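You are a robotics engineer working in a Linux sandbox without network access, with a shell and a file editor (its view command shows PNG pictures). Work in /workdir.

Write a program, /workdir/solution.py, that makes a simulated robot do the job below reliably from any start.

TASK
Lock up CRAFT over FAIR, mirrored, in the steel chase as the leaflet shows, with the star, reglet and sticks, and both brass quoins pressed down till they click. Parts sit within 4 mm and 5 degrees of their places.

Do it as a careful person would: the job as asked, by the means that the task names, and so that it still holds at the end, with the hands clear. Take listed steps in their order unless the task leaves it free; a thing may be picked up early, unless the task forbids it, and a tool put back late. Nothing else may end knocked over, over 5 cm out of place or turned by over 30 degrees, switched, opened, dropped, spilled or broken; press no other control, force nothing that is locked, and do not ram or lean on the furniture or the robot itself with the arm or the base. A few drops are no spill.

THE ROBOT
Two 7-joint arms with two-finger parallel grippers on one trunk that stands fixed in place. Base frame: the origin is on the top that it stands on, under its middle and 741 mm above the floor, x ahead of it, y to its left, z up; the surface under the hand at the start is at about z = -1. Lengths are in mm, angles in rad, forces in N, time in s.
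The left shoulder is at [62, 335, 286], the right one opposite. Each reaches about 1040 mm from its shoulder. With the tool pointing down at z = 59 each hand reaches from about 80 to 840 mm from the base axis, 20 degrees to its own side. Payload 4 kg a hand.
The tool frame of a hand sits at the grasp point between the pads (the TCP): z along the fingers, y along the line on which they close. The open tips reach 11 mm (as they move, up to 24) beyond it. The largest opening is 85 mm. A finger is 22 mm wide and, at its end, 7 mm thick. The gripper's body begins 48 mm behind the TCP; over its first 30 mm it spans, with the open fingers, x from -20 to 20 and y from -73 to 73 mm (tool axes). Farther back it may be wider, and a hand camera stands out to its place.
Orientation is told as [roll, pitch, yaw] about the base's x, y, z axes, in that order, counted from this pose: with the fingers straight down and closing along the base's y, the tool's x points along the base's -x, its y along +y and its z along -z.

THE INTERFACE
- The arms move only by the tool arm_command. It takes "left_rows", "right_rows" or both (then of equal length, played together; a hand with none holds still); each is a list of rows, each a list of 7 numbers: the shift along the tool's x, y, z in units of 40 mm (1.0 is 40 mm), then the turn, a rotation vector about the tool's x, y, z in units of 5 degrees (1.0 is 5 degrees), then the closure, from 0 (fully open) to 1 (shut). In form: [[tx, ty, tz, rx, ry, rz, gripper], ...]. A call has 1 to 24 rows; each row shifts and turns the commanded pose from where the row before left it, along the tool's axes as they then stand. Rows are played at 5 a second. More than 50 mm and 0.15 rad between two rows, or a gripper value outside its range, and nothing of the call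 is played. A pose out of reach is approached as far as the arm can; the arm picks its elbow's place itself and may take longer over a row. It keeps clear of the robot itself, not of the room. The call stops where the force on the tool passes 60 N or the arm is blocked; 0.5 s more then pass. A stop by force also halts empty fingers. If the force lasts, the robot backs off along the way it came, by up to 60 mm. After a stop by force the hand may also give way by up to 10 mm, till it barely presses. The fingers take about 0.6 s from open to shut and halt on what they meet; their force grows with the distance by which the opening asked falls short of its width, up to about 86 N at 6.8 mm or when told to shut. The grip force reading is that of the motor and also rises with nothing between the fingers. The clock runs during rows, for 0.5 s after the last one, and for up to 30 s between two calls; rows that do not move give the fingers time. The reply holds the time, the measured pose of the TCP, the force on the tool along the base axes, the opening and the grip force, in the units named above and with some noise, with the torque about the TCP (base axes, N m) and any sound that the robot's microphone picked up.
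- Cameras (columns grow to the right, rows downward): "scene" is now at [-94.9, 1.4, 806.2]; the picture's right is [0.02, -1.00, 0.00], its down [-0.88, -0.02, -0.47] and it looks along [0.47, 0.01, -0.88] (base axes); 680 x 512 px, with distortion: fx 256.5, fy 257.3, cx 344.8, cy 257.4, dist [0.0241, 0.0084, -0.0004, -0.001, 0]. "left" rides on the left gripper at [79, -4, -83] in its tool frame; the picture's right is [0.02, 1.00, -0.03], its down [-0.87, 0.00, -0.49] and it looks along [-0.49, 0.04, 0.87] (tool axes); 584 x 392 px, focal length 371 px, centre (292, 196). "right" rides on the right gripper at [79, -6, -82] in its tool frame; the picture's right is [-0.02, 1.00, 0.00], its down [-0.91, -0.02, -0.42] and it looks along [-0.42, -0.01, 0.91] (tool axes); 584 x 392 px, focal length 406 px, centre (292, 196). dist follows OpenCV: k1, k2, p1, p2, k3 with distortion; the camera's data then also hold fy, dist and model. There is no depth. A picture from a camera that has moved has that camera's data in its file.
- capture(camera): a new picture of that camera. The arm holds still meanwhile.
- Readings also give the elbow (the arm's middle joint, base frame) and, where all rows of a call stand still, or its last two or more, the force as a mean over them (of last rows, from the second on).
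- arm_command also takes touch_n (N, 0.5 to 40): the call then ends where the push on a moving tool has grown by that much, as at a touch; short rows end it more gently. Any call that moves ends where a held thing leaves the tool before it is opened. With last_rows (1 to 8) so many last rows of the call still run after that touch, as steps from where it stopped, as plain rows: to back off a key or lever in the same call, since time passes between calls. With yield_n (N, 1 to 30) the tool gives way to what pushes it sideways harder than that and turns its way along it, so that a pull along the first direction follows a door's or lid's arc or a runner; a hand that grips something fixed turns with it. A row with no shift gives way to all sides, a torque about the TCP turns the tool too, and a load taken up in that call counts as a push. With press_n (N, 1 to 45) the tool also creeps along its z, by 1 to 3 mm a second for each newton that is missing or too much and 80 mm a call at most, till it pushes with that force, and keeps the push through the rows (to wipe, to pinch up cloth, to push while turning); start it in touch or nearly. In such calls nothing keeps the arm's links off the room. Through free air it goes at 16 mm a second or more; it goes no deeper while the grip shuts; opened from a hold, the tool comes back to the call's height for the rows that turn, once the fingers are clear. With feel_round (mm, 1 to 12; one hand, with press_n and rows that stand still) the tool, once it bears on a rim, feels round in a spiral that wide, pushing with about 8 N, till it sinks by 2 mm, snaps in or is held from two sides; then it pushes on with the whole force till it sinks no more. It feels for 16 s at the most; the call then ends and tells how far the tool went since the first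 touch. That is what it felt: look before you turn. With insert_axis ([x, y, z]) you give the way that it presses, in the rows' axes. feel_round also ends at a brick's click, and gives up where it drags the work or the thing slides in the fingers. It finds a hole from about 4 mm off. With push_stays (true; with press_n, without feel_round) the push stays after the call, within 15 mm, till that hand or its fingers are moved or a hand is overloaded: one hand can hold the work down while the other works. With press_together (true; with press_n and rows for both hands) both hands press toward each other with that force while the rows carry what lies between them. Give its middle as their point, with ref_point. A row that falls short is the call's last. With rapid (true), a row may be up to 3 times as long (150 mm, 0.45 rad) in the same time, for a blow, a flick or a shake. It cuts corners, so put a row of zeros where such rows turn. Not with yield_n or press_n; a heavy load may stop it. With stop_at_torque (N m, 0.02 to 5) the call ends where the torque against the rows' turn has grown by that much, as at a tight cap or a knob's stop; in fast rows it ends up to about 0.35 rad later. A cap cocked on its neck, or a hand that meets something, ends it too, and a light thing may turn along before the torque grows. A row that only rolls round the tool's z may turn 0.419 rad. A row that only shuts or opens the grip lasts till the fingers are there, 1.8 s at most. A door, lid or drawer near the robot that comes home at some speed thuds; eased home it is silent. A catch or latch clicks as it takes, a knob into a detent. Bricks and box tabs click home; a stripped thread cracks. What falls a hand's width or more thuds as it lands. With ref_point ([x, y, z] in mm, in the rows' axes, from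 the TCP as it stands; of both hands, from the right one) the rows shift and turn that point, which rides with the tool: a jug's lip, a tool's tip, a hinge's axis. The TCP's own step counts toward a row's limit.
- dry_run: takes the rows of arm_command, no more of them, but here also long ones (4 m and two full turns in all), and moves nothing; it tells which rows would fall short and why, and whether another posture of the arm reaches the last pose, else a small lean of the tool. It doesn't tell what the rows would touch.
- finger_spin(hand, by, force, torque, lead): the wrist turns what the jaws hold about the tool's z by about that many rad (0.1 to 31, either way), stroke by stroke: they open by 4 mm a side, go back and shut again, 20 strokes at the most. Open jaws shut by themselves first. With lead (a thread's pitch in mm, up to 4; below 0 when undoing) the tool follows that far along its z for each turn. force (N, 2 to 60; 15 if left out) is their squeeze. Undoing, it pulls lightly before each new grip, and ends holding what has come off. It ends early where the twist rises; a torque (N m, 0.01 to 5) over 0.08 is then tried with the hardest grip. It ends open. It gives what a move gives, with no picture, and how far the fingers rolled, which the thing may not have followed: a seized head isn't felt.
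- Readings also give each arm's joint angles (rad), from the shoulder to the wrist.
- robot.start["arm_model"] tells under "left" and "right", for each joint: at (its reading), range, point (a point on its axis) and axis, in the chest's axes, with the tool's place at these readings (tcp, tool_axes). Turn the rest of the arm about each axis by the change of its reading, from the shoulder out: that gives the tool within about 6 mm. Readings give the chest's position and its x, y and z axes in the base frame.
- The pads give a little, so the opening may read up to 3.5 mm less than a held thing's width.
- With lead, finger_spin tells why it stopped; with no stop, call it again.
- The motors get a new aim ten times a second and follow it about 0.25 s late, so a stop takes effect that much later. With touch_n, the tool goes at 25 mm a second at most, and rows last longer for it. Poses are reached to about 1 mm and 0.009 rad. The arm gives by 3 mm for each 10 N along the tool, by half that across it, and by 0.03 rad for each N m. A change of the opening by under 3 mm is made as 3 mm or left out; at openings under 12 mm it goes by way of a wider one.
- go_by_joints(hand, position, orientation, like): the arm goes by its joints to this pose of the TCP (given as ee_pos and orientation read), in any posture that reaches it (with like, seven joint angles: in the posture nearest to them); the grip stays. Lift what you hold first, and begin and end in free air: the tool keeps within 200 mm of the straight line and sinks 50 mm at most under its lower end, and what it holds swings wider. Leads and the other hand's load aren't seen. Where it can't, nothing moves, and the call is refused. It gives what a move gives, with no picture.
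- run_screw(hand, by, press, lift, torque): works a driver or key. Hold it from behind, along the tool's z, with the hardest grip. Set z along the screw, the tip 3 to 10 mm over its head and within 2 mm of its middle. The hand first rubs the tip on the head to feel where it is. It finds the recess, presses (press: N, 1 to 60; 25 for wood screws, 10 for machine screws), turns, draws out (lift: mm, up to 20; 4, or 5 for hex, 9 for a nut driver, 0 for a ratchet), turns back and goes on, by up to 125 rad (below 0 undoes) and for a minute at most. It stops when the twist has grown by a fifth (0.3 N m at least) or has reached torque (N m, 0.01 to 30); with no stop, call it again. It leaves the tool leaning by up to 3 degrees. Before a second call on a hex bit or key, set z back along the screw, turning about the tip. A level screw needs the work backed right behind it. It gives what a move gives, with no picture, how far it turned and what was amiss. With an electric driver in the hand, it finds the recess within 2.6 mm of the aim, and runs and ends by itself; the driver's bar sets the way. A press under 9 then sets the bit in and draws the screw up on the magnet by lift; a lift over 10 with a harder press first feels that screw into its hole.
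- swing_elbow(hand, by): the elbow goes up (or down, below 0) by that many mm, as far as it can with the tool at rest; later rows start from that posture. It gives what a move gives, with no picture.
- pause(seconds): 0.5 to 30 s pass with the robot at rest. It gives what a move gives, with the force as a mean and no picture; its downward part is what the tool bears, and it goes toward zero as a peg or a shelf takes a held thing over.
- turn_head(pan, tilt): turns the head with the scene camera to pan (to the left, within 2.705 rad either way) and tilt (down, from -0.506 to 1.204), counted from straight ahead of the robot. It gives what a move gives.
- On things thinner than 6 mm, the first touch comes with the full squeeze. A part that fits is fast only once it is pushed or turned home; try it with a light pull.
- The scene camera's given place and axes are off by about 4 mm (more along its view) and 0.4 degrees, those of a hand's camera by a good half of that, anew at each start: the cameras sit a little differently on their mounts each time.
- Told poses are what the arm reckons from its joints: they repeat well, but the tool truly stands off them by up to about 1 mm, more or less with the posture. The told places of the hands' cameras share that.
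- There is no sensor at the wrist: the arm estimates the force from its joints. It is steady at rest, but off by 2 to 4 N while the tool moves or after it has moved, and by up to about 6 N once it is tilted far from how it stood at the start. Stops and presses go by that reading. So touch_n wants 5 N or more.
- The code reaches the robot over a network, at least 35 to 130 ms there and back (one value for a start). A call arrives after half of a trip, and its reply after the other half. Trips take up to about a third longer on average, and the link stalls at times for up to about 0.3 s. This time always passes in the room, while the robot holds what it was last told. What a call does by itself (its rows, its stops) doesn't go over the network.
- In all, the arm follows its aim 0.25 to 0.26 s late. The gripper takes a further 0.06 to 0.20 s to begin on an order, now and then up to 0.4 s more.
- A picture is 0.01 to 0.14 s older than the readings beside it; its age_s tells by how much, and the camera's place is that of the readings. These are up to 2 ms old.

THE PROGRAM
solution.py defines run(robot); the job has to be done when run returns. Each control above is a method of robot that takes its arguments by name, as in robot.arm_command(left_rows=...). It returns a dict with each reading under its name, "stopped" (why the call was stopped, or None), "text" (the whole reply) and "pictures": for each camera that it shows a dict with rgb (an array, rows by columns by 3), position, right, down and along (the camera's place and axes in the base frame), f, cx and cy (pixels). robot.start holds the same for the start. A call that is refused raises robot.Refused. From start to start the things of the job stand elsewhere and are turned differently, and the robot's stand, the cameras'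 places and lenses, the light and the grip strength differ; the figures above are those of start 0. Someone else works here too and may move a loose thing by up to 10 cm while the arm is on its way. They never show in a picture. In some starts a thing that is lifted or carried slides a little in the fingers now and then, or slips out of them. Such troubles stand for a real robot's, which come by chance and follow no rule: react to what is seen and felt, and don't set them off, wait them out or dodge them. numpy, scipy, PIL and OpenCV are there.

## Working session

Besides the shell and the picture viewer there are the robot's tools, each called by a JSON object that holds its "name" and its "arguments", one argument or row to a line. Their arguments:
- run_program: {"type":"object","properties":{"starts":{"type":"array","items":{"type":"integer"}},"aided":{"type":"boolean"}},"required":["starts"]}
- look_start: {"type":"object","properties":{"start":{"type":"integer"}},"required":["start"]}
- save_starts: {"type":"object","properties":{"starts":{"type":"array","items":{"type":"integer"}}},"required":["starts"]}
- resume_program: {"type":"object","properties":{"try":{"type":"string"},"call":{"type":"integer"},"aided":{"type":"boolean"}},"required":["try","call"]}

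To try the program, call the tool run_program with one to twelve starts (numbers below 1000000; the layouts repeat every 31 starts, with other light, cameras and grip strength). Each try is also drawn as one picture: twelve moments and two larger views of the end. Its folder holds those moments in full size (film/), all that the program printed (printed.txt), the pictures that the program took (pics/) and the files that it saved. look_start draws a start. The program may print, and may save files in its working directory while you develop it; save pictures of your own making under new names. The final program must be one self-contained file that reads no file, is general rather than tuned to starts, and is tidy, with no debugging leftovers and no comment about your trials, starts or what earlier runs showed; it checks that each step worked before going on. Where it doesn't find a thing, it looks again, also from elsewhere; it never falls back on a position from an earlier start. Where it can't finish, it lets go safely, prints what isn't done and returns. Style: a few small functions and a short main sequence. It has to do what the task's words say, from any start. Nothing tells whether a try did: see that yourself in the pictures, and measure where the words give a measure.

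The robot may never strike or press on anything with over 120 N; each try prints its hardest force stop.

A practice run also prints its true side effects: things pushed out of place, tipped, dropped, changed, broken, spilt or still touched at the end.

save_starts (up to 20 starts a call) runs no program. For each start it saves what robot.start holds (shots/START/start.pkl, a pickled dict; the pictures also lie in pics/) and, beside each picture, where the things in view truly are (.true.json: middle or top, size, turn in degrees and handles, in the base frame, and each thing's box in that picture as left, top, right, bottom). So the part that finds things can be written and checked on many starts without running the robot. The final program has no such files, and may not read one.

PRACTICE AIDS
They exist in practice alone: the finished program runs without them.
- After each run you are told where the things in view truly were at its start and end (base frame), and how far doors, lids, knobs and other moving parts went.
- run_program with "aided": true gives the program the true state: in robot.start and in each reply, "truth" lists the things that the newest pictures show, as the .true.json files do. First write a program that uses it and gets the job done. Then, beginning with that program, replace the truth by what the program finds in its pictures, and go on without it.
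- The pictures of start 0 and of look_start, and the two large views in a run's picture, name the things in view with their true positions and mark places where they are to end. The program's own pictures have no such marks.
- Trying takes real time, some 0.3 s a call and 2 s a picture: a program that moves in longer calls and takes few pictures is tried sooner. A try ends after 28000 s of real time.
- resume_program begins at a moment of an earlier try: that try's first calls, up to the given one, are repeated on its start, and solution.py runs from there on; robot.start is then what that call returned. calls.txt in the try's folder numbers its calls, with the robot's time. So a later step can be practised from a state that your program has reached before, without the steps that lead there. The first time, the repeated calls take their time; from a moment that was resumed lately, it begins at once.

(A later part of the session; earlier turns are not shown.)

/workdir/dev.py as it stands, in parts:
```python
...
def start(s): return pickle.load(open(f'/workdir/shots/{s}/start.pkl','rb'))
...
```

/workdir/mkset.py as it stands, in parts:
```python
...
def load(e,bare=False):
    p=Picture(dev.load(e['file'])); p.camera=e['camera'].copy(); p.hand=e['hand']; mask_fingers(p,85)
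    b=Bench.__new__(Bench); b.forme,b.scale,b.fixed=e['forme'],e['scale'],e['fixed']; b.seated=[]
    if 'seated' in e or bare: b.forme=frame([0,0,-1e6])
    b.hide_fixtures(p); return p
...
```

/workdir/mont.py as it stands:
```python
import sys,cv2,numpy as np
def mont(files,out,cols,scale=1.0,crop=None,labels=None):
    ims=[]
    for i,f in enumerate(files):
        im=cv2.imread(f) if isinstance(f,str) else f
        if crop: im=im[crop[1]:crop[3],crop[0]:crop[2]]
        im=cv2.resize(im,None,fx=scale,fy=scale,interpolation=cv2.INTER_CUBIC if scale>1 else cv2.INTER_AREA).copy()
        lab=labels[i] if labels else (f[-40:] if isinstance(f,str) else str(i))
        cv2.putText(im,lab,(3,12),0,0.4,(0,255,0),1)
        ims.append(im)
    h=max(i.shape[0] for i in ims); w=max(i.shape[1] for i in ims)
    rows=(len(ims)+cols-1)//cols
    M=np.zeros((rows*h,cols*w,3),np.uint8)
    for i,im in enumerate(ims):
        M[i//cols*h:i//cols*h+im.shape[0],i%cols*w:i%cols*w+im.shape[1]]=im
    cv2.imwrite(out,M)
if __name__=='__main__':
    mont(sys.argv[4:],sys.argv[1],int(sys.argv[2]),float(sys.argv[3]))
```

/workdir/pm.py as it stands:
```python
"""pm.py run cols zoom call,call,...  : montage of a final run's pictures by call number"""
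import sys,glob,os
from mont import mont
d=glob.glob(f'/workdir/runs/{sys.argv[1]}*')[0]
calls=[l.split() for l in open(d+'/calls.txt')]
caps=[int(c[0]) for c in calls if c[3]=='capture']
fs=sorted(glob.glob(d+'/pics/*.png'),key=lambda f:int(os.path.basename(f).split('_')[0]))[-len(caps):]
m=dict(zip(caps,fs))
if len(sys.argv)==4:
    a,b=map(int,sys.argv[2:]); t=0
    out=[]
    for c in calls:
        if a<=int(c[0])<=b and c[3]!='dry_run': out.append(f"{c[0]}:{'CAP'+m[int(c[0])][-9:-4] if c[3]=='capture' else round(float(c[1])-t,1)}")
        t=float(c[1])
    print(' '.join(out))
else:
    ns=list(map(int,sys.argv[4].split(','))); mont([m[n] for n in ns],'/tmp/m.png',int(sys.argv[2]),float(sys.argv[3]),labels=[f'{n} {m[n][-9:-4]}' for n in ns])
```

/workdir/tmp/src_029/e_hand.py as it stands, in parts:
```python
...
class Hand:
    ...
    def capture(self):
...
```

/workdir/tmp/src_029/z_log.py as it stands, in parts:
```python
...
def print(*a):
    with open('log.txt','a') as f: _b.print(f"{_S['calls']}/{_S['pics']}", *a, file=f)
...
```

```bash
cd /workdir && cat src/b_picture.py src/c_edges.py src/d_parts.py | cut -c1-160; cat pix.py; cat rl.py; cat mkset.py
```

```text
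# ---------------------------------------------------------------- pictures

class Picture:
    """An undistorted picture with its camera's frame; hidden marks what the fingers cover."""

    def __init__(self, data):
        self.lens = np.array([[data["f"], 0, data["cx"]],
                              [0, data.get("fy", data["f"]), data["cy"]], [0, 0, 1]], float)
        self.rgb = np.asarray(data["rgb"], np.float32)
        if "dist" in data:
            self.rgb = cv2.undistort(self.rgb, self.lens, np.array(data["dist"], float))
        self.camera = np.eye(4)
        self.camera[:3] = np.transpose([data[k] for k in ("right", "down", "along", "position")])
        self.grey = np.log(self.rgb.mean(2) + 20)
        self.hidden = np.zeros(self.grey.shape, np.uint8)

    def project(self, points, camera=None):
        camera = self.camera if camera is None else camera
        local = (points - camera[:3, 3]) @ camera[:3, :3] @ self.lens.T
        return local[..., :2] / np.maximum(local[..., 2:], 1)

    def ground(self, pixels, z):
        """Where the rays through the pixels meet the height z."""
        rays = np.insert(pixels, 2, 1, -1) @ np.linalg.inv(self.lens).T @ self.camera[:3, :3].T
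        return self.camera[:3, 3] + rays * (z - self.camera[2, 3]) / np.minimum(rays[..., 2:], -.01)

    def per_mm(self):
        return self.lens[0, 0] / self.camera[2, 3]

    def shows(self, points):
        return sample(1 - self.hidden, self.project(points), 0) > 0

    def paint(self, image, points, value=1, border=1):
        """Fills the outline of the points in an image of this picture's size."""
        depth = (points - self.camera[:3, 3]) @ self.camera[:3, 2:3] - 30
        ahead = depth[:, 0] > 0
        share = depth[ahead] / (depth[ahead] - depth[~ahead, None])
        crossings = points[ahead] + share * (points[~ahead, None] - points[ahead])
        points = np.vstack([points[ahead], *crossings])
        if len(points):
            hull = cv2.convexHull(np.int32(self.project(points).round()))
            cv2.fillConvexPoly(image, hull, value)
            cv2.polylines(image, [hull], True, value, border)


def sample(image, pixels, order=1):
    return map_coordinates(image, [pixels[..., 1], pixels[..., 0]], order=order)


def blurred(image, sigma):
    return cv2.GaussianBlur(image, (0, 0), sigma)


def filtered(image, operation, span):
    return cv2.morphologyEx(image, operation, np.ones((int(span) | 1,) * 2))


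def ramp(values, low, high):
    return np.clip((values - low) / (high - low), 0, 1)


# ---------------------------------------------------------------- seeing the chase and the leaflet

def match_pattern(picture, grey, points, darkness, guesses):
    """The [x, y, z, yaw, scale] at which a pattern of light and dark fits best, and how well."""
    grey, pattern = blurred(grey, 1.2), (darkness.mean() - darkness) / darkness.std()

    def score(rows):
        pixels = picture.project(carry(frame(rows[:, :4]), points * rows[:, 4, None, None]))
        seen = sample(grey, np.clip(pixels, 0, np.array(grey.shape[::-1]) - 1))
        return (seen * pattern).mean(1) / (seen.std(1) + .05)

    return max((climb(score, guess, (8, 8, 0, 4, .03))
                for guess in guesses[np.argsort(-score(guesses))[:8]]), key=lambda found: found[1])


def spot_chase(picture, guesses):
    """The chase as a dark oblong on the light table; the guesses are for its middle."""
    for spacing in (14, 3.5):
        points = grid(np.arange(-126, 127, spacing), np.arange(-98, 99, spacing), [FLOOR])
        dark = (np.abs(points[:, :2]) < (109, 81)).all(1).astype(float)
        guesses, score = match_pattern(picture, picture.grey, points, dark, np.atleast_2d(guesses))
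    return guesses, score


def spot_table(picture, chase):
    """The table as a pale oblong round the chase."""
    points = grid(range(-800, 801, 10), range(-500, 501, 10), [0])
    beyond = (np.abs(points[:, :2]) - TABLE_TOP / 2).max(1)
    near, blue = np.abs(beyond) < 25, np.log(picture.rgb[..., 2] + 20)
    guesses = np.r_[chase[:4], 1] + grid((-20, 0, 20), (-20, 0, 20), [0], (-4, 0, 4), [0])
    return match_pattern(picture, blue - blurred(blue, 8), points[near], np.sign(beyond[near]),
                         guesses)


def spot_leaflet(picture, chase):
    """The middle of the leaflet's lower edge; it faces one of the long sides of the chase."""
    flat = grid(np.arange(-246, 247, 12), np.arange(4, 341, 12), [0])
    dark = sum(shade * ramp(np.array([w, h]) / 2 - np.abs(flat[:, :2] - (x, y)), -6, 6).prod(1)
               for x, y, w, h, shade in PRINT)
    guesses = [[*carry(frame([*chase[:3], yaw]), [x, y, 0]), yaw + turn, .93]
               for yaw in (chase[3], chase[3] + 180)
               for x, y, turn in grid(range(-140, 141, 20), range(110, 291, 20), range(-24, 25, 8))]
    detail = picture.grey - blurred(picture.grey, 8)
    evened = .3 * detail / (np.sqrt(blurred(detail ** 2, 8)) + .05)
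    return match_pattern(picture, evened, carry(frame([0, 0, 0, 0, SHEET_SLOPE]), flat), dark,
                         np.array(guesses))


def find_edges(picture, camera, edges, reach):
    """For short edges in space: which are seen, a pixel on each as seen, and their normals."""
    along = np.linspace(.15, .85, 9)[:, None]
    pixels = picture.project(edges[:, :1] + along * (edges[:, 1:] - edges[:, :1]), camera)
    normals = (pixels[:, -1] - pixels[:, 0])[:, ::-1] * (-1, 1)
    normals /= length(normals)[:, None] + 1e-9
    offsets = np.arange(-reach - 1, reach + 1.01, .125)
    across = pixels[:, :, None] + offsets[:, None] * normals[:, None, None]
    profile = sample(blurred(picture.rgb.mean(2), .7), across).mean(1)
    contrast = np.abs(profile[:, 16:] - profile[:, :-16]) / (profile.mean(1, keepdims=True) + 20)
    seen = (contrast.max(1) > .06) & sample(1 - picture.hidden, across, 0).all((1, 2))
    found = pixels[:, 4] + offsets[contrast.argmax(1) + 8, None] * normals
    return seen, found[seen], normals[seen]


def chase_edges(eye):
    """Pieces of those edges of the chase that stand out alone as seen from the eye."""
    edges = []
    for outline, z, usable in ((WELL, WALL, lambda slant: not 0 < slant < .25),
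                               (WELL, FLOOR, lambda slant: slant > .45),
                               (RIM, WALL, lambda slant: slant > .55 or slant < -.25),
                               (FLANGE, FLOOR, lambda slant: 0 < slant < .4)):
        corners = np.c_[outline, np.full(len(outline), z)]
        for a, b in zip(corners, np.roll(corners, -1, 0)):
            inward = np.cross(b - a, [0, 0, 1]) / length(b - a)
            if usable((eye - a) @ inward / (eye[2] - z)):
                points = np.linspace(a, b, int(length(b - a) / 13) + 1)
                edges += zip(points[:-1], points[1:])
    return np.array(edges)


def fit_chase(pictures, guess, spread, reaches):
    """Fits the forme's [x, y, yaw, scale] and the six errors of the camera's mount to the edges
    in the pictures. Gives these, and the number and the share of the seen edges that agree."""
    def in_view(values, picture, edges):
        at = frame([values[0], values[1], 0, values[2]])
        return picture.camera @ frame(values[4:]), carry(at, edges * values[3])

    def errors(change):
        misses = []
        for picture, model, (seen, pixels, normals) in zip(pictures, models, found):
            camera, middles = in_view(guess + change * spread, picture, model[seen].mean(1))
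            misses.append(((picture.project(middles, camera) - pixels) * normals).sum(1))
        return np.concatenate(misses)

    to_forme = np.linalg.inv(frame([guess[0], guess[1], 0, guess[2]]))
    models = [chase_edges(carry(to_forme, p.camera[:3, 3]) / guess[3]) for p in pictures]
    change = np.zeros(len(guess))
    for reach in reaches:
        found = [find_edges(p, *in_view(guess + change * spread, p, model), reach)
                 for p, model in zip(pictures, models)]
        change = least_squares(lambda c: np.r_[errors(c), np.tile(c / 10, 50)], change,
                               loss="cauchy", f_scale=reach / 5).x
    agree = np.abs(errors(change)) < 1
    return guess + change * spread, agree.sum(), agree.sum() / (len(agree) + 5)


def measure_chase(pictures, rough, spread):
    """The best fit from guesses around a rough [x, y, z, yaw, scale] of the chase's middle."""
    corner, steps = carry(frame(rough[:4]), -MIDDLE * rough[4])[:2], range(-10, 11, 5)
    guesses = [np.r_[corner + offset, rough[3:], np.zeros(6)] for offset in grid(steps, steps)]
    return max((fit_chase(pictures, guess, spread, (10, 7, 4, 3, 2, 2)) for guess in guesses),
               key=lambda found: found[1])


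# ---------------------------------------------------------------- parts

WIDTHS = {"C": 27.9, "R": 30.8, "A": 32.6, "F": 25.1, "T": 26.5, "I": 14.3, "star": 40,
          "O": 34, "S": 29.3}
# The bodies, whose middles are the parts' origins; faces and ribs stand on top of them.
SIZES = {**{kind: (width, 40, 18) for kind, width in WIDTHS.items()},
         "reglet": (144.4, 8, 15), "short stick": (88.8, 12, 15), "long stick": (156.8, 12, 15),
         "short quoin": (47.3, 15, 15), "long quoin": (75.7, 15, 15)}
STICKS, QUOINS = ("short stick", "long stick"), ("short quoin", "long quoin")
SPARE, SPACERS = ("O", "S"), ("reglet", *STICKS)
# The outlines of the raised, mirrored faces, as x, y, x, y and so on in half millimetres.
FACES = {
    "A": [(-9, 35, -27, -35, -12, -35, -9, -26, 9, -26, 12, -35, 27, -35, 9, 35)],
    "C": [(0, 35, -12, 32, -19, 23, -22, 6, -9, 6, -7, 15, 0, 19, 6, 14, 8, 0, 6, -14, 0, -19,
           -7, -15, -9, -7, -22, -7, -19, -23, -12, -32, 0, -35, 11, -32, 19, -22, 23, -7, 23, 7,
           19, 22, 11, 32)],
    "F": [(-20, 35, -20, 19, 4, 19, 4, 6, -16, 6, -16, -9, 4, -9, 4, -35, 20, -35, 20, 35)],
    "I": [(-10, 35, -10, -35, 10, -35, 10, 35)],
    "O": [(0, 35, -13, 32, -22, 25, -28, 9, -28, -9, -22, -25, -13, -32, 0, -35, 13, -32, 22, -25,
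           28, -9, 28, 9, 22, 25, 13, 32),
          (0, 19, 9, 14, 12, 0, 9, -14, 0, -19, -9, -14, -12, 0, -9, 14)],
    "R": [(-6, 35, -15, 32, -21, 26, -24, 14, -22, 2, -14, -7, -25, -35, -8, -35, 3, -12, 9, -12,
           9, -35, 25, -35, 25, 35), (-4, 18, 9, 18, 9, 6, -4, 6, -7, 12)],
    "S": [(0, 35, -13, 31, -20, 22, -22, 13, -9, 13, -3, 19, 4, 17, 3, 11, -13, 6, -21, -1,
           -24, -14, -17, -29, 0, -35, 17, -29, 24, -11, 10, -11, 5, -19, -6, -18, -5, -11, 10, -6,
           19, 0, 23, 16, 15, 30)],
    "T": [(-21, 35, -21, 18, -7, 18, -7, -35, 7, -35, 7, 18, 21, 18, 21, 35)],
    "star": [(np.exp(1j * np.pi * np.arange(16) / 8) * np.tile([36, 19], 8)).view(float)]}
UPRIGHT, ON_SIDE, ON_END, FACE_DOWN = (0, 0), (89.9, 0), (0, 90), (180, 0)
CUBE = grid(*[(-.5, .5)] * 3)


@lru_cache(None)
def shape(kind):
    """A part's materials, the corners of its convex pieces, and its face's outlines in layers."""
    size = SIZES[kind]
    if kind in WIDTHS:
        layers = [[np.insert(np.reshape(line, (-1, 2)) / 2, 2, z, 1) for line in FACES[kind]]
                  for z in (9.5, 13)]
        return ("wood", "star" if kind == "star" else "ink"), [CUBE * size], layers
    if kind in QUOINS:
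        wedge = np.r_[CUBE * (size[0], 15, 6) + (0, 0, 4.5), CUBE * (size[0] - 3, 9.5, 15)]
        return ("brass",), [wedge, CUBE * (.6 * size[0], 6.5, 6) + (0, 0, 10.5)], []
    return ("red" if kind == "reglet" else "brown",), [CUBE * size], []


def bounds(kind):
    """The corners of the box round a part, from the lowest to the highest."""
    crest = 4 if kind in WIDTHS else 6 if kind in QUOINS else 0
    return CUBE * SIZES[kind] + (CUBE + .5) * (0, 0, crest)


def resting_height(kind, rest):
    return -carry(frame([0, 0, 0, 0, *rest]), bounds(kind))[:, 2].min()


def turns(kind):
    """The turns about its upright axis that leave a part looking the same."""
    return (0, 90, 180, 270) if kind == "star" else (0,) if kind in "CRAFT" else (0, 180)


@dataclass(eq=False)
class Part:
    """A thing as it was seen; sure tells that it was wholly in view and left no doubt."""
    kind: str
    pose: np.ndarray
    scale: float
    score: float = 0
    sure: bool = False

    def corners(self, margin=0):
        return carry(frame(self.pose), bounds(self.kind) * self.scale + 2 * margin * CUBE)

    def is_upright(self):
        return frame(self.pose)[2, 2] > .97

    def overlaps(self, other):
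        hulls = [cv2.convexHull(np.float32(part.corners(-1)[:, :2])) for part in (self, other)]
        return cv2.intersectConvexConvex(*hulls)[0] > 20

    def is_like(self, other):
        """Whether two readings of one thing come to the same for the job."""
        x, _, z, _ = np.diag(frame(self.pose).T @ frame(other.pose))
        if self.kind in SPARE or self.kind != other.kind:
            return self.kind in SPARE and other.kind in SPARE
        if self.kind in "CRAFT" and self.is_upright():
            return x > 0 and z > .9
        return z > .9 or z < -.9 and self.kind in SPACERS


def spares(parts):
    return [part for part in parts if part.kind in SPARE]


def guises(tumbled):
    """The kinds and rests to look for; the tumbled kinds may lie on any face."""
    return [(kind, rest) for kind in SIZES for rest in (UPRIGHT, ON_SIDE, ON_END, FACE_DOWN)
            if rest == UPRIGHT or rest == ON_SIDE and kind in QUOINS + tumbled
            or kind in tumbled and kind in WIDTHS]


from mkset import *
CL=['table','wood','ink','red','brown','brass']
def labels(p,e):
    lab=np.full(p.hidden.shape,255,np.uint8); P=lambda x:np.int32(p.project(x)*16); k=np.ones((3,3)); inside='seated' in e
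    parts=[Part(q['kind'],q['pose'],q['k']) for q in e['parts']]
    if len(e['truth'])==17 and not e['cal']: lab[:]=7
    for q in parts: p.paint(lab,q.corners(16),0) if not inside else 0
    p.paint(lab,carry(e['forme'],np.insert(FLANGE,2,4,1)*e['scale']),6)
    for t in e['truth']: p.paint(lab,carry(frame([*t['xy'],15,t['yaw']]),CUBE*(max(70,SIZES[t['kind']][0]*1.35),70,50)),255) if not any(length(q.pose[:2]-t['xy'])<10 for q in parts) else 0
    if inside:
        for q in parts: p.paint(lab,q.corners(2),255)
    taken=np.zeros_like(lab)
    for q in sorted(parts,key=lambda q:q.kind not in WIDTHS):
        at=frame(q.pose)*[q.scale,q.scale,q.scale,1]; mats,pieces,face=shape(q.kind); m=np.zeros((2,*lab.shape),np.uint8)
        for pc in pieces: cv2.fillConvexPoly(m[0],cv2.convexHull(P(carry(at,pc[pc[:,2]>7] if inside else pc))),1,shift=4)
        for l in face: cv2.fillPoly(m[1],[P(carry(at,x)) for x in l],1,shift=4)
        if (p.camera[:3,3]-at[:3,3])@at[:3,2]<0: m[1]&=~m[0]
        m[0]&=~m[1]
        if not inside:
            lab[(cv2.dilate(m[0]|m[1],k,iterations=2+int(4*p.per_mm()))>0)&(lab==0)]=8; lab[cv2.dilate(m[0]|m[1],k,iterations=1)>0]=255
        elif q.kind in WIDTHS: p.paint(taken,q.corners(.5),1)
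        else: m&=~taken
        for mm,mat in zip(m,mats): lab[cv2.erode(mm,k,iterations=1+inside)>0]=CL.index(mat.replace('star','red'))
    lab[p.hidden>0]=255; return lab
def work(e):
    p=load(e,True); lab=labels(p,e); F=features(p); rng=np.random.default_rng(0); out=[]
    for c in range(9):
        f=F[lab==c]
        if len(f): f=f[rng.permutation(len(f))[:int(len(f)**.5*[3,4,4,4,4,4,1,1,6][c])]]; out.append(np.c_[f,np.full(len(f),c*(c<6)),np.full(len(f),e['start']+1000*('seated' in e))])
    return np.float32(np.vstack(out))
if __name__=='__main__':
    E=[e for e in pickle.load(open('tmp/set.pkl','rb')) if e['parts'] and min(q['score'] for q in e['parts'])>25]; cv2.setNumThreads(1)
    with Pool(2) as pool: X=np.vstack(pool.map(work,E,8))
    np.save('tmp/X.npy',X); print(X.shape,np.bincount(X[:,-2].astype(int)))
import glob, pickle, os, sys, time
import dev
from mont import mont
for _f in sorted(glob.glob('/workdir/src/[a-i]_*.py')): exec(compile(open(_f).read(),_f,'exec'))
np.set_printoptions(suppress=True, precision=2, linewidth=200)
def mask_fingers(picture,gap):
    y, z = gap / 2, -tip(gap)
    pad = [(y, z), (y + 7, z), (y + 14, z + 7), (y + 14, z + 45), (y, z + 45)]
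    links = [(y, z + 40), (y + 34, z + 38), (70, 62), (10, 62)]
    for side, (outline, half) in itertools.product((-1, 1), ((pad, 11), (links, 17))):
        corners = [(x, side * y, z) for y, z in outline for x in (-half, half)]
        picture.paint(picture.hidden, carry(picture.hand, corners), border=7)
def rundir(r): return glob.glob(f'/workdir/runs/*{r}')[-1] if '/' not in r else r
def files(run): return [f for f in sorted(glob.glob(run+'/pics/*.png'),key=lambda f:int(os.path.basename(f).split('_')[0])) if 'scene' not in f and '/000_' not in f]
def getpic(run,n):
    """picture number n (1-based as in the log) and a bench as it was then"""
    run=rundir(run); m=pickle.load(open(run+'/meta.pkl','rb'))[n-1]; f=files(run)[n-1]
    p=Picture(dev.load(f)); p.camera=m['camera']; p.hand=m['hand']; p.file=f; p.meta=m; mask_fingers(p,m['gap'])
    b=Bench.__new__(Bench); b.forme,b.scale,b.fixed=m['forme'],m['scale'],m['fixed']; b.loose=[Part(*q) for q in m['loose']]; b.hands=[]; b.done=PLACES[:len(m.get('seated',[]))]; b.sought=(); b.top=solid(b.in_forme(*MIDDLE),(-675,-400,-999),(675,400,999),0); b.scene=Picture(dev.load(sorted(glob.glob(run+'/pics/*scene.png'))[-1]))
    return p,b
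def draw(p,parts,img=None,z=2):
    img=cv2.resize(np.uint8(np.clip(p.rgb,0,255)),None,fx=z,fy=z,interpolation=cv2.INTER_CUBIC) if img is None else img
    for q in parts:
        at=frame(q.pose)*[q.scale,q.scale,q.scale,1]; _,pieces,face=shape(q.kind)
        P=lambda x:np.int32(((p.project(carry(at,x))+.5)*z-.5)*16)
        for pc in pieces: cv2.polylines(img,[cv2.convexHull(P(pc))],True,(0,255,0) if q.sure else (0,160,255),1,cv2.LINE_AA,4)
        for l in face[1:]: cv2.polylines(img,[P(x) for x in l],True,(0,255,255),1,cv2.LINE_AA,4)
        u=np.int32(p.project(q.pose[:3])*z); cv2.putText(img,f'{q.kind} {q.score:.0f}',(int(u[0])+20,int(u[1])-30),0,.55,(255,0,255),2)
    return img
def sheet(imgs,cols,out='/tmp/m.png'):
    from PIL import Image
    h,w=max(i.shape[0] for i in imgs),max(i.shape[1] for i in imgs); S=np.zeros((-(-len(imgs)//cols)*h,cols*w,3),np.uint8)
    for k,i in enumerate(imgs): S[k//cols*h:k//cols*h+i.shape[0],k%cols*w:k%cols*w+i.shape[1]]=i
    Image.fromarray(S).save(out)
if __name__=='__main__':
    imgs=[]; z=float(sys.argv[2])
    for a in sys.argv[3:]:
        r,ns=a.split(':')
        for n in ns.split(','):
            p,b=getpic(r,int(n)); i=draw(p,[],z=z); cv2.putText(i,f'{r}:{n}',(4,16),0,.55,(0,255,0),2); imgs.append(i)
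    sheet(imgs,int(sys.argv[1]))
from rl import *
import vis
from multiprocessing import Pool
LAY=pickle.load(open('tmp/layouts.pkl','rb'))
QY=pickle.load(open('tmp/qyaw.pkl','rb'))
def entries():
    out=[]
    for d in sorted(glob.glob('shots/*'),key=lambda d:int(d[6:])):
        s=int(d[6:]); L=LAY[s%31]; st=dev.start(s)
        for h in('left','right'):
            cam=Picture(st['pictures'][h]).camera; H=np.eye(4); H[:3,:3]=Rotation.from_euler('xyz',st[h+'_orientation']).as_matrix(); H[:3,3]=st[h+'_ee_pos']
            up=frame([0,0,-L['z']]); out.append(dict(file=f'{d}/pics/000_{h}.png',start=s,camera=up@cam,hand=up@H,gap=85,forme=L['forme'],scale=L['k'],fixed=L['fixed'],truth=L['parts'],cal=False))
    for run in vis.RUNS:
        for p in vis.runpics(run):
            L=LAY[p.start%31]; out.append(dict(file=p.file,start=p.start,camera=p.camera,hand=p.hand,gap=85,forme=L['forme'],scale=L['k'],fixed=L['fixed'],truth=L['parts'],cal=False))
    for run in sorted(glob.glob('runs/*')):
        if not os.path.exists(run+'/meta.pkl') or 'resum' in run: continue
        s=int(run.split('start')[-1]); L=LAY[s%31]; left=list(L['parts'])
        seated=[]; checks={}; log=open(run+'/log.txt').read()
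        import re
        for n,kind,x,y,sc in re.findall(r'/(\d+) +CHECK ([a-zA-Z ]+) \[ *(\S+) +(\S+) +.*\] (-?\d+)',log): checks[int(n)]=kind
        for n,(m,f) in enumerate(zip(pickle.load(open(run+'/meta.pkl','rb')),files(run)),1):
            if n in checks:
                last=PLACES.index(seated[-1]) if seated else -1
                seated=seated+[pl for pl in PLACES[last+1:] if pl.kind==checks[n]][:1]
                if not(s==33 and n>80): out.append(dict(file=f,start=s,camera=m['camera'],hand=m['hand'],gap=85,forme=m['forme'],scale=L['k'],fixed=m['fixed'],truth=[],cal=True,seated=[(q.kind,q.x,q.y,q.yaw) for q in seated]))
            if m['grip']:
                c=(m['hand']@np.linalg.inv(m['grip'][1]))[:2,3]; left=[q for q in left if not (length(q['xy']-c)<15)]
            elif m['gap']>80: out.append(dict(file=f,start=s,camera=m['camera'],hand=m['hand'],gap=85,forme=m['forme'],scale=L['k'],fixed=m['fixed'],truth=left+[dict(kind=k,xy=p[:2],yaw=p[3],tilt=0,k=z) for k,p,z,_,_ in m['loose'] if k in SIZES and abs(p[4:]).sum()<1 and abs(p[2]-resting_height(k,UPRIGHT)*m['scale']-.5)<.01],cal=True))
    return out
def load(e,bare=False):
    p=Picture(dev.load(e['file'])); p.camera=e['camera'].copy(); p.hand=e['hand']; mask_fingers(p,85)
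    b=Bench.__new__(Bench); b.forme,b.scale,b.fixed=e['forme'],e['scale'],e['fixed']; b.seated=[]
    if 'seated' in e or bare: b.forme=frame([0,0,-1e6])
    b.hide_fixtures(p); return p
def work(e):
    p=load(e); parts=[]
    for t in e['truth']:
        kind=t['kind']; k=t['k'] if kind in SPARE else e['scale']
        if t['tilt']==0: opts=[(t['yaw'],UPRIGHT)]
        elif 'quoin' in kind: opts=[(QY[e['start']%31,kind],ON_SIDE)] if (e['start']%31,kind) in QY else [(t['yaw']+a,ON_SIDE) for a in(0,90,180,270)]
        elif t['tilt']==180: opts=[(t['yaw'],(180,0))]
        else: opts=[(t['yaw']+a,ON_SIDE if t['h']>39 else ON_END) for a in(0,90,180,270)]
        if t['tilt']==0 and 'quoin' in kind: opts.append((t['yaw']+90,UPRIGHT))
        poses=[np.array([*t['xy'],resting_height(kind,r)*k,y,*r]) for y,r in opts]
        for q in poses: q[:2]=carry(frame(q),-bounds(kind).mean(0)*k)[:2]
        if not p.shows(poses[0][None,:3])[0] or length(poses[0][:3]-p.camera[:3,3])>600: continue
        P=Patch(p,poses[0][:3],.6); c=[slide([P],Part(kind,q,k),12) for q in poses]; i=np.argmax([x.score for x in c]); q=c[i]
        if not in_clear_view(p,q): continue
        parts.append(dict(kind=kind,pose=q.pose,k=k,score=q.score,off=(q.pose-poses[i])[:2]))
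    if 'seated' in e:
        x,y,_,yaw=pose_of(e['forme'])[:4]; k=e['scale']; fit,share=fit_chase([p],np.r_[x,y,yaw,k,np.zeros(6)],np.r_[3,3,1.5,np.zeros(7)],(8,5,3,2)); e['forme']=frame([*fit[:2],0,fit[2]])
        for kind,x,y,yaw in e['seated']*int(share>.5):
            dx,dy={'short stick':(2.5,0),'long stick':(1,-2)}.get(kind,(.3,-.3))
            q=Part(kind,pose_of(e['forme']@frame([x*k+dx,y*k+dy,(FLOOR+SIZES[kind][2]/2)*k,yaw])),k)
            parts.append(dict(kind=kind,pose=q.pose,k=k,score=100,off=np.zeros(2)))
    e['parts']=parts; return e
if __name__=='__main__':
    cv2.setNumThreads(1)
    with Pool(2) as pool: E=pool.map(work,entries(),8)
    pickle.dump(E,open('tmp/set.pkl','wb')); P=[p for e in E for p in e['parts']]
    print(len(E),len(P),np.percentile([length(p['off']) for p in P],[50,90,97,99]),np.percentile([p['score'] for p in P],[1,3,10,50]))
```

```bash
cd /workdir && cat runs/030_start390/printed.txt; ls runs/030_start390; sed -n 165,180p runs/030_start390/calls.txt | cut -c1-300; cat src/z_log.py; cat bm.py t32.py
```

```text
A step has failed: the F is not between the fingers.
A step has failed: the A is not between the fingers.
A step has failed: the A is not between the fingers.
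A step has failed: the R is not between the fingers.
A step has failed: the R is not between the fingers.
A step has failed: the R is not between the fingers.
A step has failed: the R is not between the fingers.
A step has failed: the R is not between the fingers.
A step has failed: the R is not between the fingers.
Not done, since the R is not between the fingers. Not in place: R, C, reglet, star, R, I, A, F, short stick, long stick, short quoin, long quoin.
calls.txt
film
film.png
pics
printed.txt
solution.py
165 327.2 s arm_command
166 327.3 s dry_run
167 327.4 s dry_run
168 328.8 s arm_command
169 328.8 s capture
170 329.6 s dry_run
171 329.7 s dry_run
172 331.0 s arm_command
173 333.5 s arm_command
174 335.1 s arm_command
175 336.6 s arm_command
176 338.2 s arm_command
177 338.3 s dry_run
178 343.8 s arm_command
179 345.9 s arm_command
180 346.1 s dry_run
import builtins as _b, pickle as _p, time as _t, traceback as _tb
np.set_printoptions(suppress=True, precision=2, linewidth=200)
_S = dict(calls=0, pics=0, meta=[], bench=None, t0=_t.time())
def print(*a):
    with open('log.txt','a') as f: _b.print(f"{_S['calls']}/{_S['pics']}", *a, file=f)
_KNOWN = ('clock','ee_pos','orientation','wrist_force','mean force','torque','finger_gap','grip_force','joint angles','elbow','joints allow','chest ','head pan')
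class _Spy:
    def __init__(s, robot): s._r = robot; s.start = robot.start; s.Refused = robot.Refused
    def __getattr__(s, name):
        def call(**k):
            r = getattr(s._r, name)(**k); _S['calls'] += 1; _S['truth'] = r.get('truth')
            odd = [l[:150] for l in r['text'].split('\n') if not any(w in l.split(':')[0] for w in _KNOWN) and 'as much as was asked' not in l]
            if odd and name not in ('dry_run', 'capture'): print('   !', odd)
            for h in ('left','right'):
                q = r.get(h+'_joint angles')
                if q is not None and (abs(q[2]) > 1) != _S.get(h, False): _S[h] = abs(q[2]) > 1; print('   posture', h, q, r[h+'_ee_pos'])
            return r
        return call
_cap, _init, _run = Hand.capture, Bench.__init__, run
def _capture(self):
    p = _cap(self); b = _S['bench']; _S['pics'] += 1
    _S['meta'].append(dict(name=self.name, truth=_S.get('truth'), camera=p.camera, hand=p.hand, gap=float(self.reading('finger_gap')), call=_S['calls'], forme=b.forme, scale=b.scale, fixed=b.fixed,
        seated=[(q.kind, q.pose, q.scale) for q in b.seated()], loose=[(q.kind, q.pose, q.scale, q.score, q.sure) for q in b.loose], grip=self.grip and (self.grip.part.kind, self.grip.hold), cal=[(h.shift, h.mount_error) for h in b.hands]))
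    _p.dump(_S['meta'], open('meta.pkl', 'wb'))
    return p
def _binit(self, robot): _S['bench'] = self; _init(self, robot)
Hand.capture, Bench.__init__ = _capture, _binit
def run(robot):
    try: _run(_Spy(robot))
    except Exception: print('CRASH', _tb.format_exc())
    print('END', round(_t.time() - _S['t0']), round(_t.process_time()))
import os; os.environ['OPENBLAS_NUM_THREADS']='1'
from mkset import *
import rl, json
E=[e for e in pickle.load(open('tmp/set.pkl','rb')) if e['parts'] and 'seated' not in e]
SYM={'star':90,'I':180,'O':180,'S':180}
def sym(k): return SYM.get(k,360 if k in WIDTHS else 180)
def ident(picture, point, choices, scale):
    rough = likely_parts([Patch(picture, point, 1.8)], point * (1, 1, 0), choices, scale)
    patch = Patch(picture, point, .6)
    return [refine(patch, part, scale) for part in rough[:22]]
def work(a):
    i,tune=a; rl.TUNE=tune; e=E[i]; p=load(e); out=[]; rng=np.random.default_rng(i)
    for j in rng.permutation(len(e['parts']))[:2]:
        t=e['parts'][j]
        if t['score']<25: continue
        fine=ident(p,np.r_[t['pose'][:2]+rng.normal(0,4,2),10],guises(SPARE),e['scale'])
        def right(q):
            per=360 if ('quoin' in t['kind'] and t['pose'][4]) else sym(t['kind'])
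            if t['kind'] in SPARE: return q.kind in SPARE
            return q.kind==t['kind'] and abs(q.pose[4]-t['pose'][4])<1 and abs(wrap(q.pose[3]-t['pose'][3],per))<15
        g=[q for q in fine if right(q)]; b=[q for q in fine if not right(q) and q.overlaps(Part(t['kind'],t['pose'],t['k']))]
        g=best_of(*g) if g else None; b=best_of(*b) if b else None
        out.append(dict(G=g and (g.kind,g.pose,g.scale,g.score,True),B=b and (b.kind,b.pose,b.scale,b.score),i=i,j=int(j),kind=t['kind'],rest=t['pose'][4:],h=p.camera[2,3],cal=e['cal'],g=g.score if g else 0,b=b.score if b else 0,bk=b and (b.kind,b.pose[4:].tolist()),rank=min([n for n,q in enumerate(fine) if right(q)],default=99),
            dyaw=wrap(g.pose[3]-t['pose'][3],sym(t['kind'])) if g else 99,off=(g.pose[:2]-t['pose'][:2]+t['off']) if g else np.array([9,9]),ds=g.scale/t['k'] if g else 0))
    return out
def bench(tune,step=4,show=True):
    with Pool(2) as pool: R=sum(pool.map(work,[(i,tune) for i in range(0,len(E),step)],4),[])
    m=np.array([(r['g']-r['b'])/max(r['g'],r['b'],1) for r in R]); need=np.array([r['kind'] not in SPARE for r in R])
    c=[r for r in R if r['cal'] and r['g'] and r['kind'] not in SPARE]
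    print(tune,len(R),'wrong',(m<0).sum(),'(needed',((m<0)&need).sum(),') margins',np.percentile(m,[3,10,25,50]).round(3),'off',np.percentile([length(r['off']) for r in c],[50,90,98]),'rank',np.percentile([r['rank'] for r in R],[90,99,100]),'yaw',np.percentile([abs(r['dyaw']) for r in c],[50,90,98]),flush=True)
    if show:
        for r,x in zip(R,m):
            if x<.02: print('  ',r['i'],r['j'],r['kind'],r['rest'],round(r['h']),round(r['g']),round(r['b']),r['bk'],r['rank'])
    return R
if __name__=='__main__':
    cv2.setNumThreads(1); base={}
    for a in sys.argv[2:]:
        t=time.time(); R=bench({**base,**eval(f'dict({a})')},int(sys.argv[1]),len(sys.argv)==3); print(round(time.time()-t))
    pickle.dump(R,open('tmp/R.pkl','wb'))
import os; os.environ['OPENBLAS_NUM_THREADS']='1'
from rl import *
from multiprocessing import Pool
J=[]
for run in sorted(glob.glob('runs/023_*')+glob.glob('runs/019_*')):
    prev=''; kind=None
    for l in open(run+'/log.txt'):
        if 'posture' in l: continue
        m=re.match(r'\d+/\d+ (\w[\w ]*) \d [\d.]+$',l)
        if m: kind=m[1]
        if ' saw ' in l and ' plan ' in prev:
            for q in eval(l.split('saw ')[1]):
                if q[0]==kind and (kind in SPACERS+('I',) or len(J)%3==0): J.append((run,int(l.split()[0].split('/')[1]),q))
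        prev=l
def w(j):
    run,n,q=j; p,b=getpic('/workdir/'+run,n); b.hide_fixtures(p)
    r=identify(p,np.r_[q[1][:2],10.],guises((q[0],)),b.scale,[x for x in b.loose if x.sure and length(x.pose[:2]-q[1][:2])>25 and x.kind!=q[0]])
    return run,n,q,r.kind,r.pose,r.score,r.second,r.sure
cv2.setNumThreads(1); print(len(J))
with Pool(2) as p: R=p.map(w,J)
for r in R:
    if not r[-1] or r[3]!=r[2][0] or abs(r[4][4]-r[2][1][3])>1 or r[4][5]: print(r)
for k in SPACERS+('I',): print(k,np.percentile([r[5]/max(r[6],1) for r in R if r[3]==k],[0,10,50]))
```

```bash
cd /workdir && cp solution.py tmp/solution_030.py && cat > solution.py <<'E'
def run(robot):
    print(robot.start["text"])
    robot.capture(camera="right")
    robot.capture(camera="left")
    print(robot.pause(seconds=1)["text"])
E
```

```text
(no output)
```

{"name": "resume_program", "arguments": {
  "try": "030_start390",
  "call": 174
}}

```text
start 390: the program ran to its end; ended at 337 s after 3 calls; force stops 0; side effects: fm f1 is still touched; picture: runs/031_start390/film.png
truly, at the start (base frame, mm): letter c type block middle [635.0, -279.0, 7.0], turned 132.0 degrees; letter r type block middle [274.0, 376.0, 7.0], turned 72.0 degrees; letter a type block middle [553.0, -297.0, 7.0], turned 175.0 degrees; letter f type block middle [294.0, -272.0, 7.0], turned -83.0 degrees; letter t type block middle [399.0, 327.0, 7.0], turned 108.0 degrees; letter f type block middle [175.0, 279.0, 7.0], turned 82.0 degrees; letter a type block middle [241.0, 186.0, 7.0], turned -12.0 degrees; letter i type block middle [413.0, 145.0, 7.0], turned -179.0 degrees; letter r type block middle [602.0, -158.0, 7.0], turned -177.0 degrees; star type block middle [240.0, -223.0, 7.0],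 turned -87.0 degrees; thin red reglet middle [231.0, 426.0, 4.0], turned 11.0 degrees; short spacing stick middle [233.0, -398.0, 4.0], turned -171.0 degrees; long spacing stick middle [457.0, 23.0, 4.0], turned -92.0 degrees; short quoin middle [194.0, 119.0, 4.0], turned 152.0 degrees; long quoin middle [514.0, -196.0, 6.0], turned 85.0 degrees; poster leaflet middle [596.0, 100.0, 127.0], turned -89.0 degrees
truly, at the end (base frame, mm): letter c type block middle [635.0, -279.0, 7.0], turned 132.0 degrees; letter r type block middle [274.0, 376.0, 7.0], turned 72.0 degrees; letter a type block middle [553.0, -297.0, 7.0], turned 175.0 degrees; letter f type block middle [294.0, -272.0, 7.0], turned -83.0 degrees; letter t type block middle [357.0, 71.0, 11.0], turned -83.0 degrees; letter f type block middle [331.0, 179.0, 7.0], turned 60.0 degrees; letter a type block middle [241.0, 186.0, 7.0], turned -12.0 degrees; letter i type block middle [413.0, 145.0, 7.0], turned -179.0 degrees; letter r type block middle [602.0, -158.0, 7.0], turned -177.0 degrees; star type block middle [240.0, -223.0, 7.0], turned -87.0 degrees; thin red reglet middle [231.0, 426.0, 4.0], turned 11.0 degrees; short spacing stick middle [233.0, -398.0, 4.0], turned -171.0 degrees; long spacing stick middle [457.0, 23.0, 4.0], turned -92.0 degrees; short quoin middle [194.0, 119.0, 4.0], turned 152.0 degrees; long quoin middle [514.0, -196.0, 6.0], turned 85.0 degrees; letter o type block middle [406.0, 234.0, 7.0], turned -131.0 degrees
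clock: 335.1
left_ee_pos: [330.3, 540.1, 335.2]
left_orientation: [0.001, 0.0, -2.478]
left_wrist_force: [-0.2, 0.5, 2.1]
left_mean force: [-0.27, 0.6, 2.0]
left_torque: [-0.05, -0.05, 0.08]
left_finger_gap: 85.2
left_grip_force: 0.0
left_joint angles: [-0.812, 0.087, -0.161, 1.679, 0.012, 1.377, -0.014]
left_elbow: [80.1, 359.0, 705.1]
right_ee_pos: [331.5, 179.4, 38.0]
right_orientation: [0.0, 0.005, -2.088]
right_wrist_force: [1.4, -1.5, 1.7]
right_mean force: [1.11, -1.73, 1.45]
right_torque: [0.2, 0.44, 0.04]
right_finger_gap: 34.8
right_grip_force: 24.5
right_joint angles: [0.829, 0.972, -0.49, 1.333, 0.499, 0.953, -0.37]
right_elbow: [298.0, -78.9, 526.0]
right joints allow a turn about the tool's z of: [3.665, -3.84]
chest position: [-0.1, 0.2, 286.0]
chest axes: [[1.0, 0.0, 0.0], [0.0, 1.0, 0.0], [0.0, 0.0, 1.0]]
head pan, tilt: [0.073, 1.049]
clock: 336.7
left_ee_pos: [330.2, 540.1, 335.2]
left_orientation: [0.001, 0.0, -2.478]
left_wrist_force: [-0.2, 0.6, 1.9]
left_mean force: [-0.24, 0.59, 1.99]
left_torque: [-0.07, -0.04, 0.08]
left_finger_gap: 85.2
left_grip_force: 0.1
left_joint angles: [-0.812, 0.087, -0.161, 1.679, 0.012, 1.377, -0.014]
left_elbow: [80.1, 359.0, 705.1]
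right_ee_pos: [331.5, 179.4, 38.0]
right_orientation: [0.0, 0.005, -2.088]
right_wrist_force: [1.2, -1.7, 1.8]
right_mean force: [1.32, -1.65, 1.79]
right_torque: [0.22, 0.44, 0.05]
right_finger_gap: 34.8
right_grip_force: 24.5
right_joint angles: [0.829, 0.972, -0.49, 1.333, 0.499, 0.953, -0.37]
right_elbow: [298.0, -78.9, 526.0]
chest position: [-0.1, 0.2, 286.0]
chest axes: [[1.0, 0.0, 0.0], [0.0, 1.0, 0.0], [0.0, 0.0, 1.0]]
head pan, tilt: [0.073, 1.049]
```

```bash
cd /workdir && cp tmp/solution_030.py solution.py && python3 -c "
import pickle
L=pickle.load(open('tmp/layouts.pkl','rb'))
print({i:round(L[i]['k'],3) for i in range(31)})
"; grep -h ' gap ' runs/0[12]*/log.txt | awk '{printf "%.1f\n", $3-$4}' | sort -n | uniq -c | tr '\n' ';'; echo; for r in runs/02[3-9]*/log.txt; do echo $r $(grep calibrated $r | awk '{print $(NF-2)}' | tr '\n' ' ') $(grep ' gap ' $r | head -8 | awk '{printf "%.1f/%.0f ", $3-$4,$5}'); done
```

```text
{0: np.float64(1.009), 1: np.float64(1.013), 2: np.float64(1.142), 3: np.float64(1.096), 4: np.float64(1.009), 5: np.float64(1.102), 6: np.float64(1.039), 7: np.float64(0.983), 8: np.float64(1.122), 9: np.float64(1.003), 10: np.float64(0.983), 11: np.float64(1.072), 12: np.float64(1.059), 13: np.float64(1.026), 14: np.float64(1.019), 15: np.float64(0.983), 16: np.float64(0.976), 17: np.float64(1.003), 18: np.float64(0.989), 19: np.float64(1.003), 20: np.float64(1.116), 21: np.float64(1.109), 22: np.float64(0.983), 23: np.float64(0.993), 24: np.float64(1.016), 25: np.float64(1.006), 26: np.float64(1.142), 27: np.float64(0.986), 28: np.float64(1.009), 29: np.float64(1.059), 30: np.float64(1.135)}
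      1 -64.3;      1 -39.1;      1 -35.8;      1 -33.6;      1 -23.8;      1 -15.5;      1 -9.5;      1 -9.0;      1 -8.9;      6 -8.8;      1 -8.7;      3 -8.6;      1 -8.5;      2 -8.4;      2 -8.0;      2 -6.7;      2 -6.3;      1 -6.0;      2 -5.8;      1 -4.6;      1 -4.5;      2 -2.8;      1 -2.6;      1 -2.5;      4 -2.2;      4 -2.1;      2 -2.0;      2 -1.9;      3 -1.7;      2 -1.5;      1 -1.4;      1 -1.2;     19 -0.3;     27 -0.2;     74 -0.1;    130 0.0;    138 0.1;     92 0.2;     60 0.3;     30 0.4;      4 0.5;     21 0.6;      1 0.7;      1 0.8;      1 0.9;      1 1.3;      2 1.4;      2 1.5;      1 1.8;      1 1.9;      1 3.1;      1 6.1;
runs/023_start282/log.txt 0.03] 0.11] 0.0/62 0.0/62 0.0/62 0.1/62 0.1/62 0.0/61 0.0/62 0.0/62
runs/023_start290/log.txt 0.28] -0.24] 0.0/41 0.0/48 -8.4/0 0.0/48 0.0/48 0.0/48 0.0/48 -0.2/49
runs/023_start291/log.txt ] 0.08] 0.0/59 0.4/61 0.0/60 0.0/60 0.0/60 -0.1/75 0.0/59 0.0/59
runs/023_start292/log.txt ] -0.16] -0.2/69 0.2/69 0.2/70 -0.2/69 0.2/69 0.2/70 -0.2/69 0.2/69
runs/023_start294/log.txt 0.05] -0.17] -0.3/26 -0.3/32 0.1/26 0.1/27 0.1/27 0.1/33 -0.3/26 -8.6/0
runs/023_start295/log.txt -0.06] ] 0.6/47 0.2/47 0.6/47 0.6/47 0.6/47 0.6/47 0.6/48 0.4/48
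runs/023_start302/log.txt 0.27] 0.02] -0.1/29 -0.1/24 -0.1/28 -0.1/24 0.3/29 -8.9/0 -0.1/28 0.1/29
runs/023_start306/log.txt 0.23] 0.18] 0.1/92 0.2/91 0.1/92 0.1/91 0.1/91 0.1/91 0.1/93 0.1/92
runs/024_start282/log.txt -0.04] 0.17] 0.1/61 0.1/62 0.1/62 0.1/62 0.1/62 0.0/62 -8.6/0 0.1/62
runs/024_start291/log.txt 0.25] 0.02] 0.0/62 0.0/61 0.4/62 0.0/60 0.4/61 -0.1/76 0.4/59 0.0/59
runs/024_start297/log.txt 0.14] -0.01] -0.1/88 0.0/88 -0.1/88 -0.1/89 -0.1/89 -0.1/88 -0.1/88 0.3/90
runs/024_start301/log.txt 0.17] -0.15] 0.0/84 0.0/84 0.0/84 0.0/68 0.0/84 0.1/85 0.0/84 0.0/84
runs/024_start305/log.txt -0.04] -0.11] -0.2/49 -0.2/50 -0.2/49 -0.2/40 -0.2/50 0.1/50 -0.2/50 -0.2/40
runs/024_start308/log.txt -0.29] 0.25] 0.1/91 0.1/75 0.1/91 0.1/92 0.1/91 0.4/93 0.1/92 0.6/92
runs/026_start329/log.txt 0.22] 0.04] -0.1/37 -0.1/36 -0.1/36 -0.1/36 -0.1/37 -0.1/37 0.0/37 -0.1/36
```

```bash
cd /workdir; cmp solution.py tmp/solution_030.py; python3 pm.py 030_start390 0 95; for r in runs/02[3-9]*/log.txt runs/019*/log.txt; do echo $r $(grep calibrated $r | sed 's/\].*//' | awk '{print $3,$NF}' | tr '\n' ' '); done
```

```text
1:1.4 2:1.5 3:3.1 4:9.5 5:1.1 6:1.2 7:9.0 8:1.1 9:CAPscene 11:5.3 12:1.4 13:0.9 14:3.7 15:1.2 17:4.2 18:CAP_left 20:2.7 21:CAP_left 23:3.3 24:CAP_left 26:3.6 27:CAP_left 29:2.7 30:CAP_left 32:3.1 33:CAP_left 35:5.3 36:1.4 38:5.4 39:1.3 40:1.0 41:2.8 42:1.2 44:3.5 45:CAPright 47:2.9 48:CAPright 50:3.4 51:CAPright 53:3.3 54:CAPright 56:2.8 57:CAPright 59:3.2 60:CAPright 62:3.9 63:CAPright 65:4.2 66:CAPright 68:2.1 69:CAPright 71:3.8 73:3.2 74:CAP_left 76:5.3 77:1.4 78:CAP_left 80:5.5 81:3.2 83:2.2 84:CAPright 86:2.1 88:2.9 89:CAP_left 91:4.4 92:CAP_left 94:2.5
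runs/023_start282/log.txt left 9.09 right 9.24
runs/023_start290/log.txt left 7.71 right 7.32
runs/023_start291/log.txt left 5.9 right 5.51
runs/023_start292/log.txt left 0.94 right 1.26
runs/023_start294/log.txt left 3.01 right 2.91
runs/023_start295/log.txt left 7.18 right 7.06
runs/023_start302/log.txt left 7.98 right 7.45
runs/023_start306/log.txt left 0.48 right 0.5
runs/024_start282/log.txt left 8.99 right 9.15
runs/024_start291/log.txt left 5.9 right 6.21
runs/024_start297/log.txt left 4.13 right 4.41
runs/024_start301/log.txt left 0.85 right 0.6
runs/024_start305/log.txt left 8.44 right 8.32
runs/024_start308/log.txt left 10.06 right 10.49
runs/026_start329/log.txt left 4.33 right 4.69
runs/019_start221/log.txt left 6.18 right 6.2
runs/019_start254/log.txt left 9.49 right 9.04
runs/019_start257/log.txt left 2.51 right 2.76
runs/019_start260/log.txt left 5.89 right 6.1
runs/019_start264/log.txt left 7.22 right 7.46
runs/019_start271/log.txt left 8.19 right 8.04
runs/019_start273/log.txt left 0.53 right 0.46
runs/019_start276/log.txt left 3.84 right 3.8
```

```bash
cd /workdir && cat > solution.py <<'E'
def run(robot):
    print(robot.start["text"])
    robot.capture(camera="right")
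    for n in (5, 8):
        r = robot.arm_command(right_rows=[[0,0,1.5/40,0,0,0,1-14/85]]*12, touch_n=n)
        print(r["stopped"], r["right_ee_pos"], r["right_wrist_force"])
E
```

```text
(no output)
```

{"name": "resume_program", "arguments": {
  "try": "030_start390",
  "call": 41
}}

```text
start 390: the program ran to its end; ended at 98 s after 3 calls; force stops 0; side effects: none; picture: runs/032_start390/film.png
truly, at the start (base frame, mm): letter c type block middle [635.0, -279.0, 7.0], turned 132.0 degrees; letter r type block middle [274.0, 376.0, 7.0], turned 72.0 degrees; letter a type block middle [553.0, -297.0, 7.0], turned 175.0 degrees; letter f type block middle [294.0, -272.0, 7.0], turned -83.0 degrees; letter t type block middle [399.0, 327.0, 7.0], turned 108.0 degrees; letter f type block middle [175.0, 279.0, 7.0], turned 82.0 degrees; letter a type block middle [241.0, 186.0, 7.0], turned -12.0 degrees; letter i type block middle [413.0, 145.0, 7.0], turned -179.0 degrees; letter r type block middle [602.0, -158.0, 7.0], turned -177.0 degrees; star type block middle [240.0, -223.0, 7.0], turned -87.0 degrees; thin red reglet middle [231.0, 426.0, 4.0], turned 11.0 degrees; short spacing stick middle [233.0, -398.0, 4.0], turned -171.0 degrees; long spacing stick middle [457.0, 23.0, 4.0], turned -92.0 degrees; short quoin middle [194.0, 119.0, 4.0], turned 152.0 degrees; long quoin middle [514.0, -196.0, 6.0], turned 85.0 degrees; poster leaflet middle [596.0, 100.0, 127.0], turned -89.0 degrees
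truly, at the end (base frame, mm): letter c type block middle [635.0, -279.0, 7.0], turned 132.0 degrees; letter r type block middle [274.0, 376.0, 7.0], turned 72.0 degrees; letter a type block middle [553.0, -297.0, 7.0], turned 175.0 degrees; letter f type block middle [294.0, -272.0, 7.0], turned -83.0 degrees; letter t type block middle [399.0, 327.0, 7.0], turned 108.0 degrees; letter f type block middle [175.0, 279.0, 7.0], turned 82.0 degrees; letter a type block middle [241.0, 186.0, 7.0], turned -12.0 degrees; letter i type block middle [413.0, 145.0, 7.0], turned -179.0 degrees; letter r type block middle [602.0, -158.0, 7.0], turned -177.0 degrees; star type block middle [240.0, -223.0, 7.0], turned -87.0 degrees; thin red reglet middle [231.0, 426.0, 4.0], turned 11.0 degrees; short spacing stick middle [233.0, -398.0, 4.0], turned -171.0 degrees; long spacing stick middle [457.0, 23.0, 4.0], turned -92.0 degrees; short quoin middle [194.0, 119.0, 4.0], turned 152.0 degrees; long quoin middle [514.0, -196.0, 6.0], turned 85.0 degrees; steel chase middle [330.0, -3.0, 5.0], turned -84.0 degrees
clock: 94.3
left_ee_pos: [329.7, 539.5, 336.1]
left_orientation: [0.0, 0.0, -2.48]
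left_wrist_force: [0.1, 1.4, -0.3]
left_torque: [-0.18, -0.04, -0.1]
left_finger_gap: 85.2
left_grip_force: 0.0
left_joint angles: [-0.283, 0.073, 0.415, 1.695, -0.03, 1.381, 0.04]
left_elbow: [90.0, 345.1, 704.9]
right_ee_pos: [329.6, -2.8, 31.0]
right_orientation: [0.0, -0.002, -3.026]
right_wrist_force: [-0.5, -1.7, 0.5]
right_torque: [-0.02, 0.08, 0.26]
right_finger_gap: 14.0
right_grip_force: 0.0
right_joint angles: [0.707, 0.705, -0.248, 1.922, 0.307, 0.553, -1.047]
right_elbow: [270.0, -158.1, 606.9]
right joints allow a turn about the tool's z of: [3.316, -4.887]
chest position: [-0.1, 0.2, 286.0]
chest axes: [[1.0, 0.0, 0.0], [0.0, 1.0, 0.0], [0.0, 0.0, 1.0]]
head pan, tilt: [0.073, 1.049]
stopped in row 11 (right hand): the force on the tool changed by as much as was asked; the commanded pose now lies on the row's line, as far along as the tool got
stopped in row 8 (right hand): the force on the tool changed by as much as was asked; the commanded pose now lies on the row's line, as far along as the tool got [329.3, -2.5, 24.1] [2.2, -0.7, 2.2]
stopped in row 4 (right hand): the force on the tool changed by as much as was asked; the commanded pose now lies on the row's line, as far along as the tool got [329.4, -2.3, 24.1] [1.8, -0.7, 0.3]
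```

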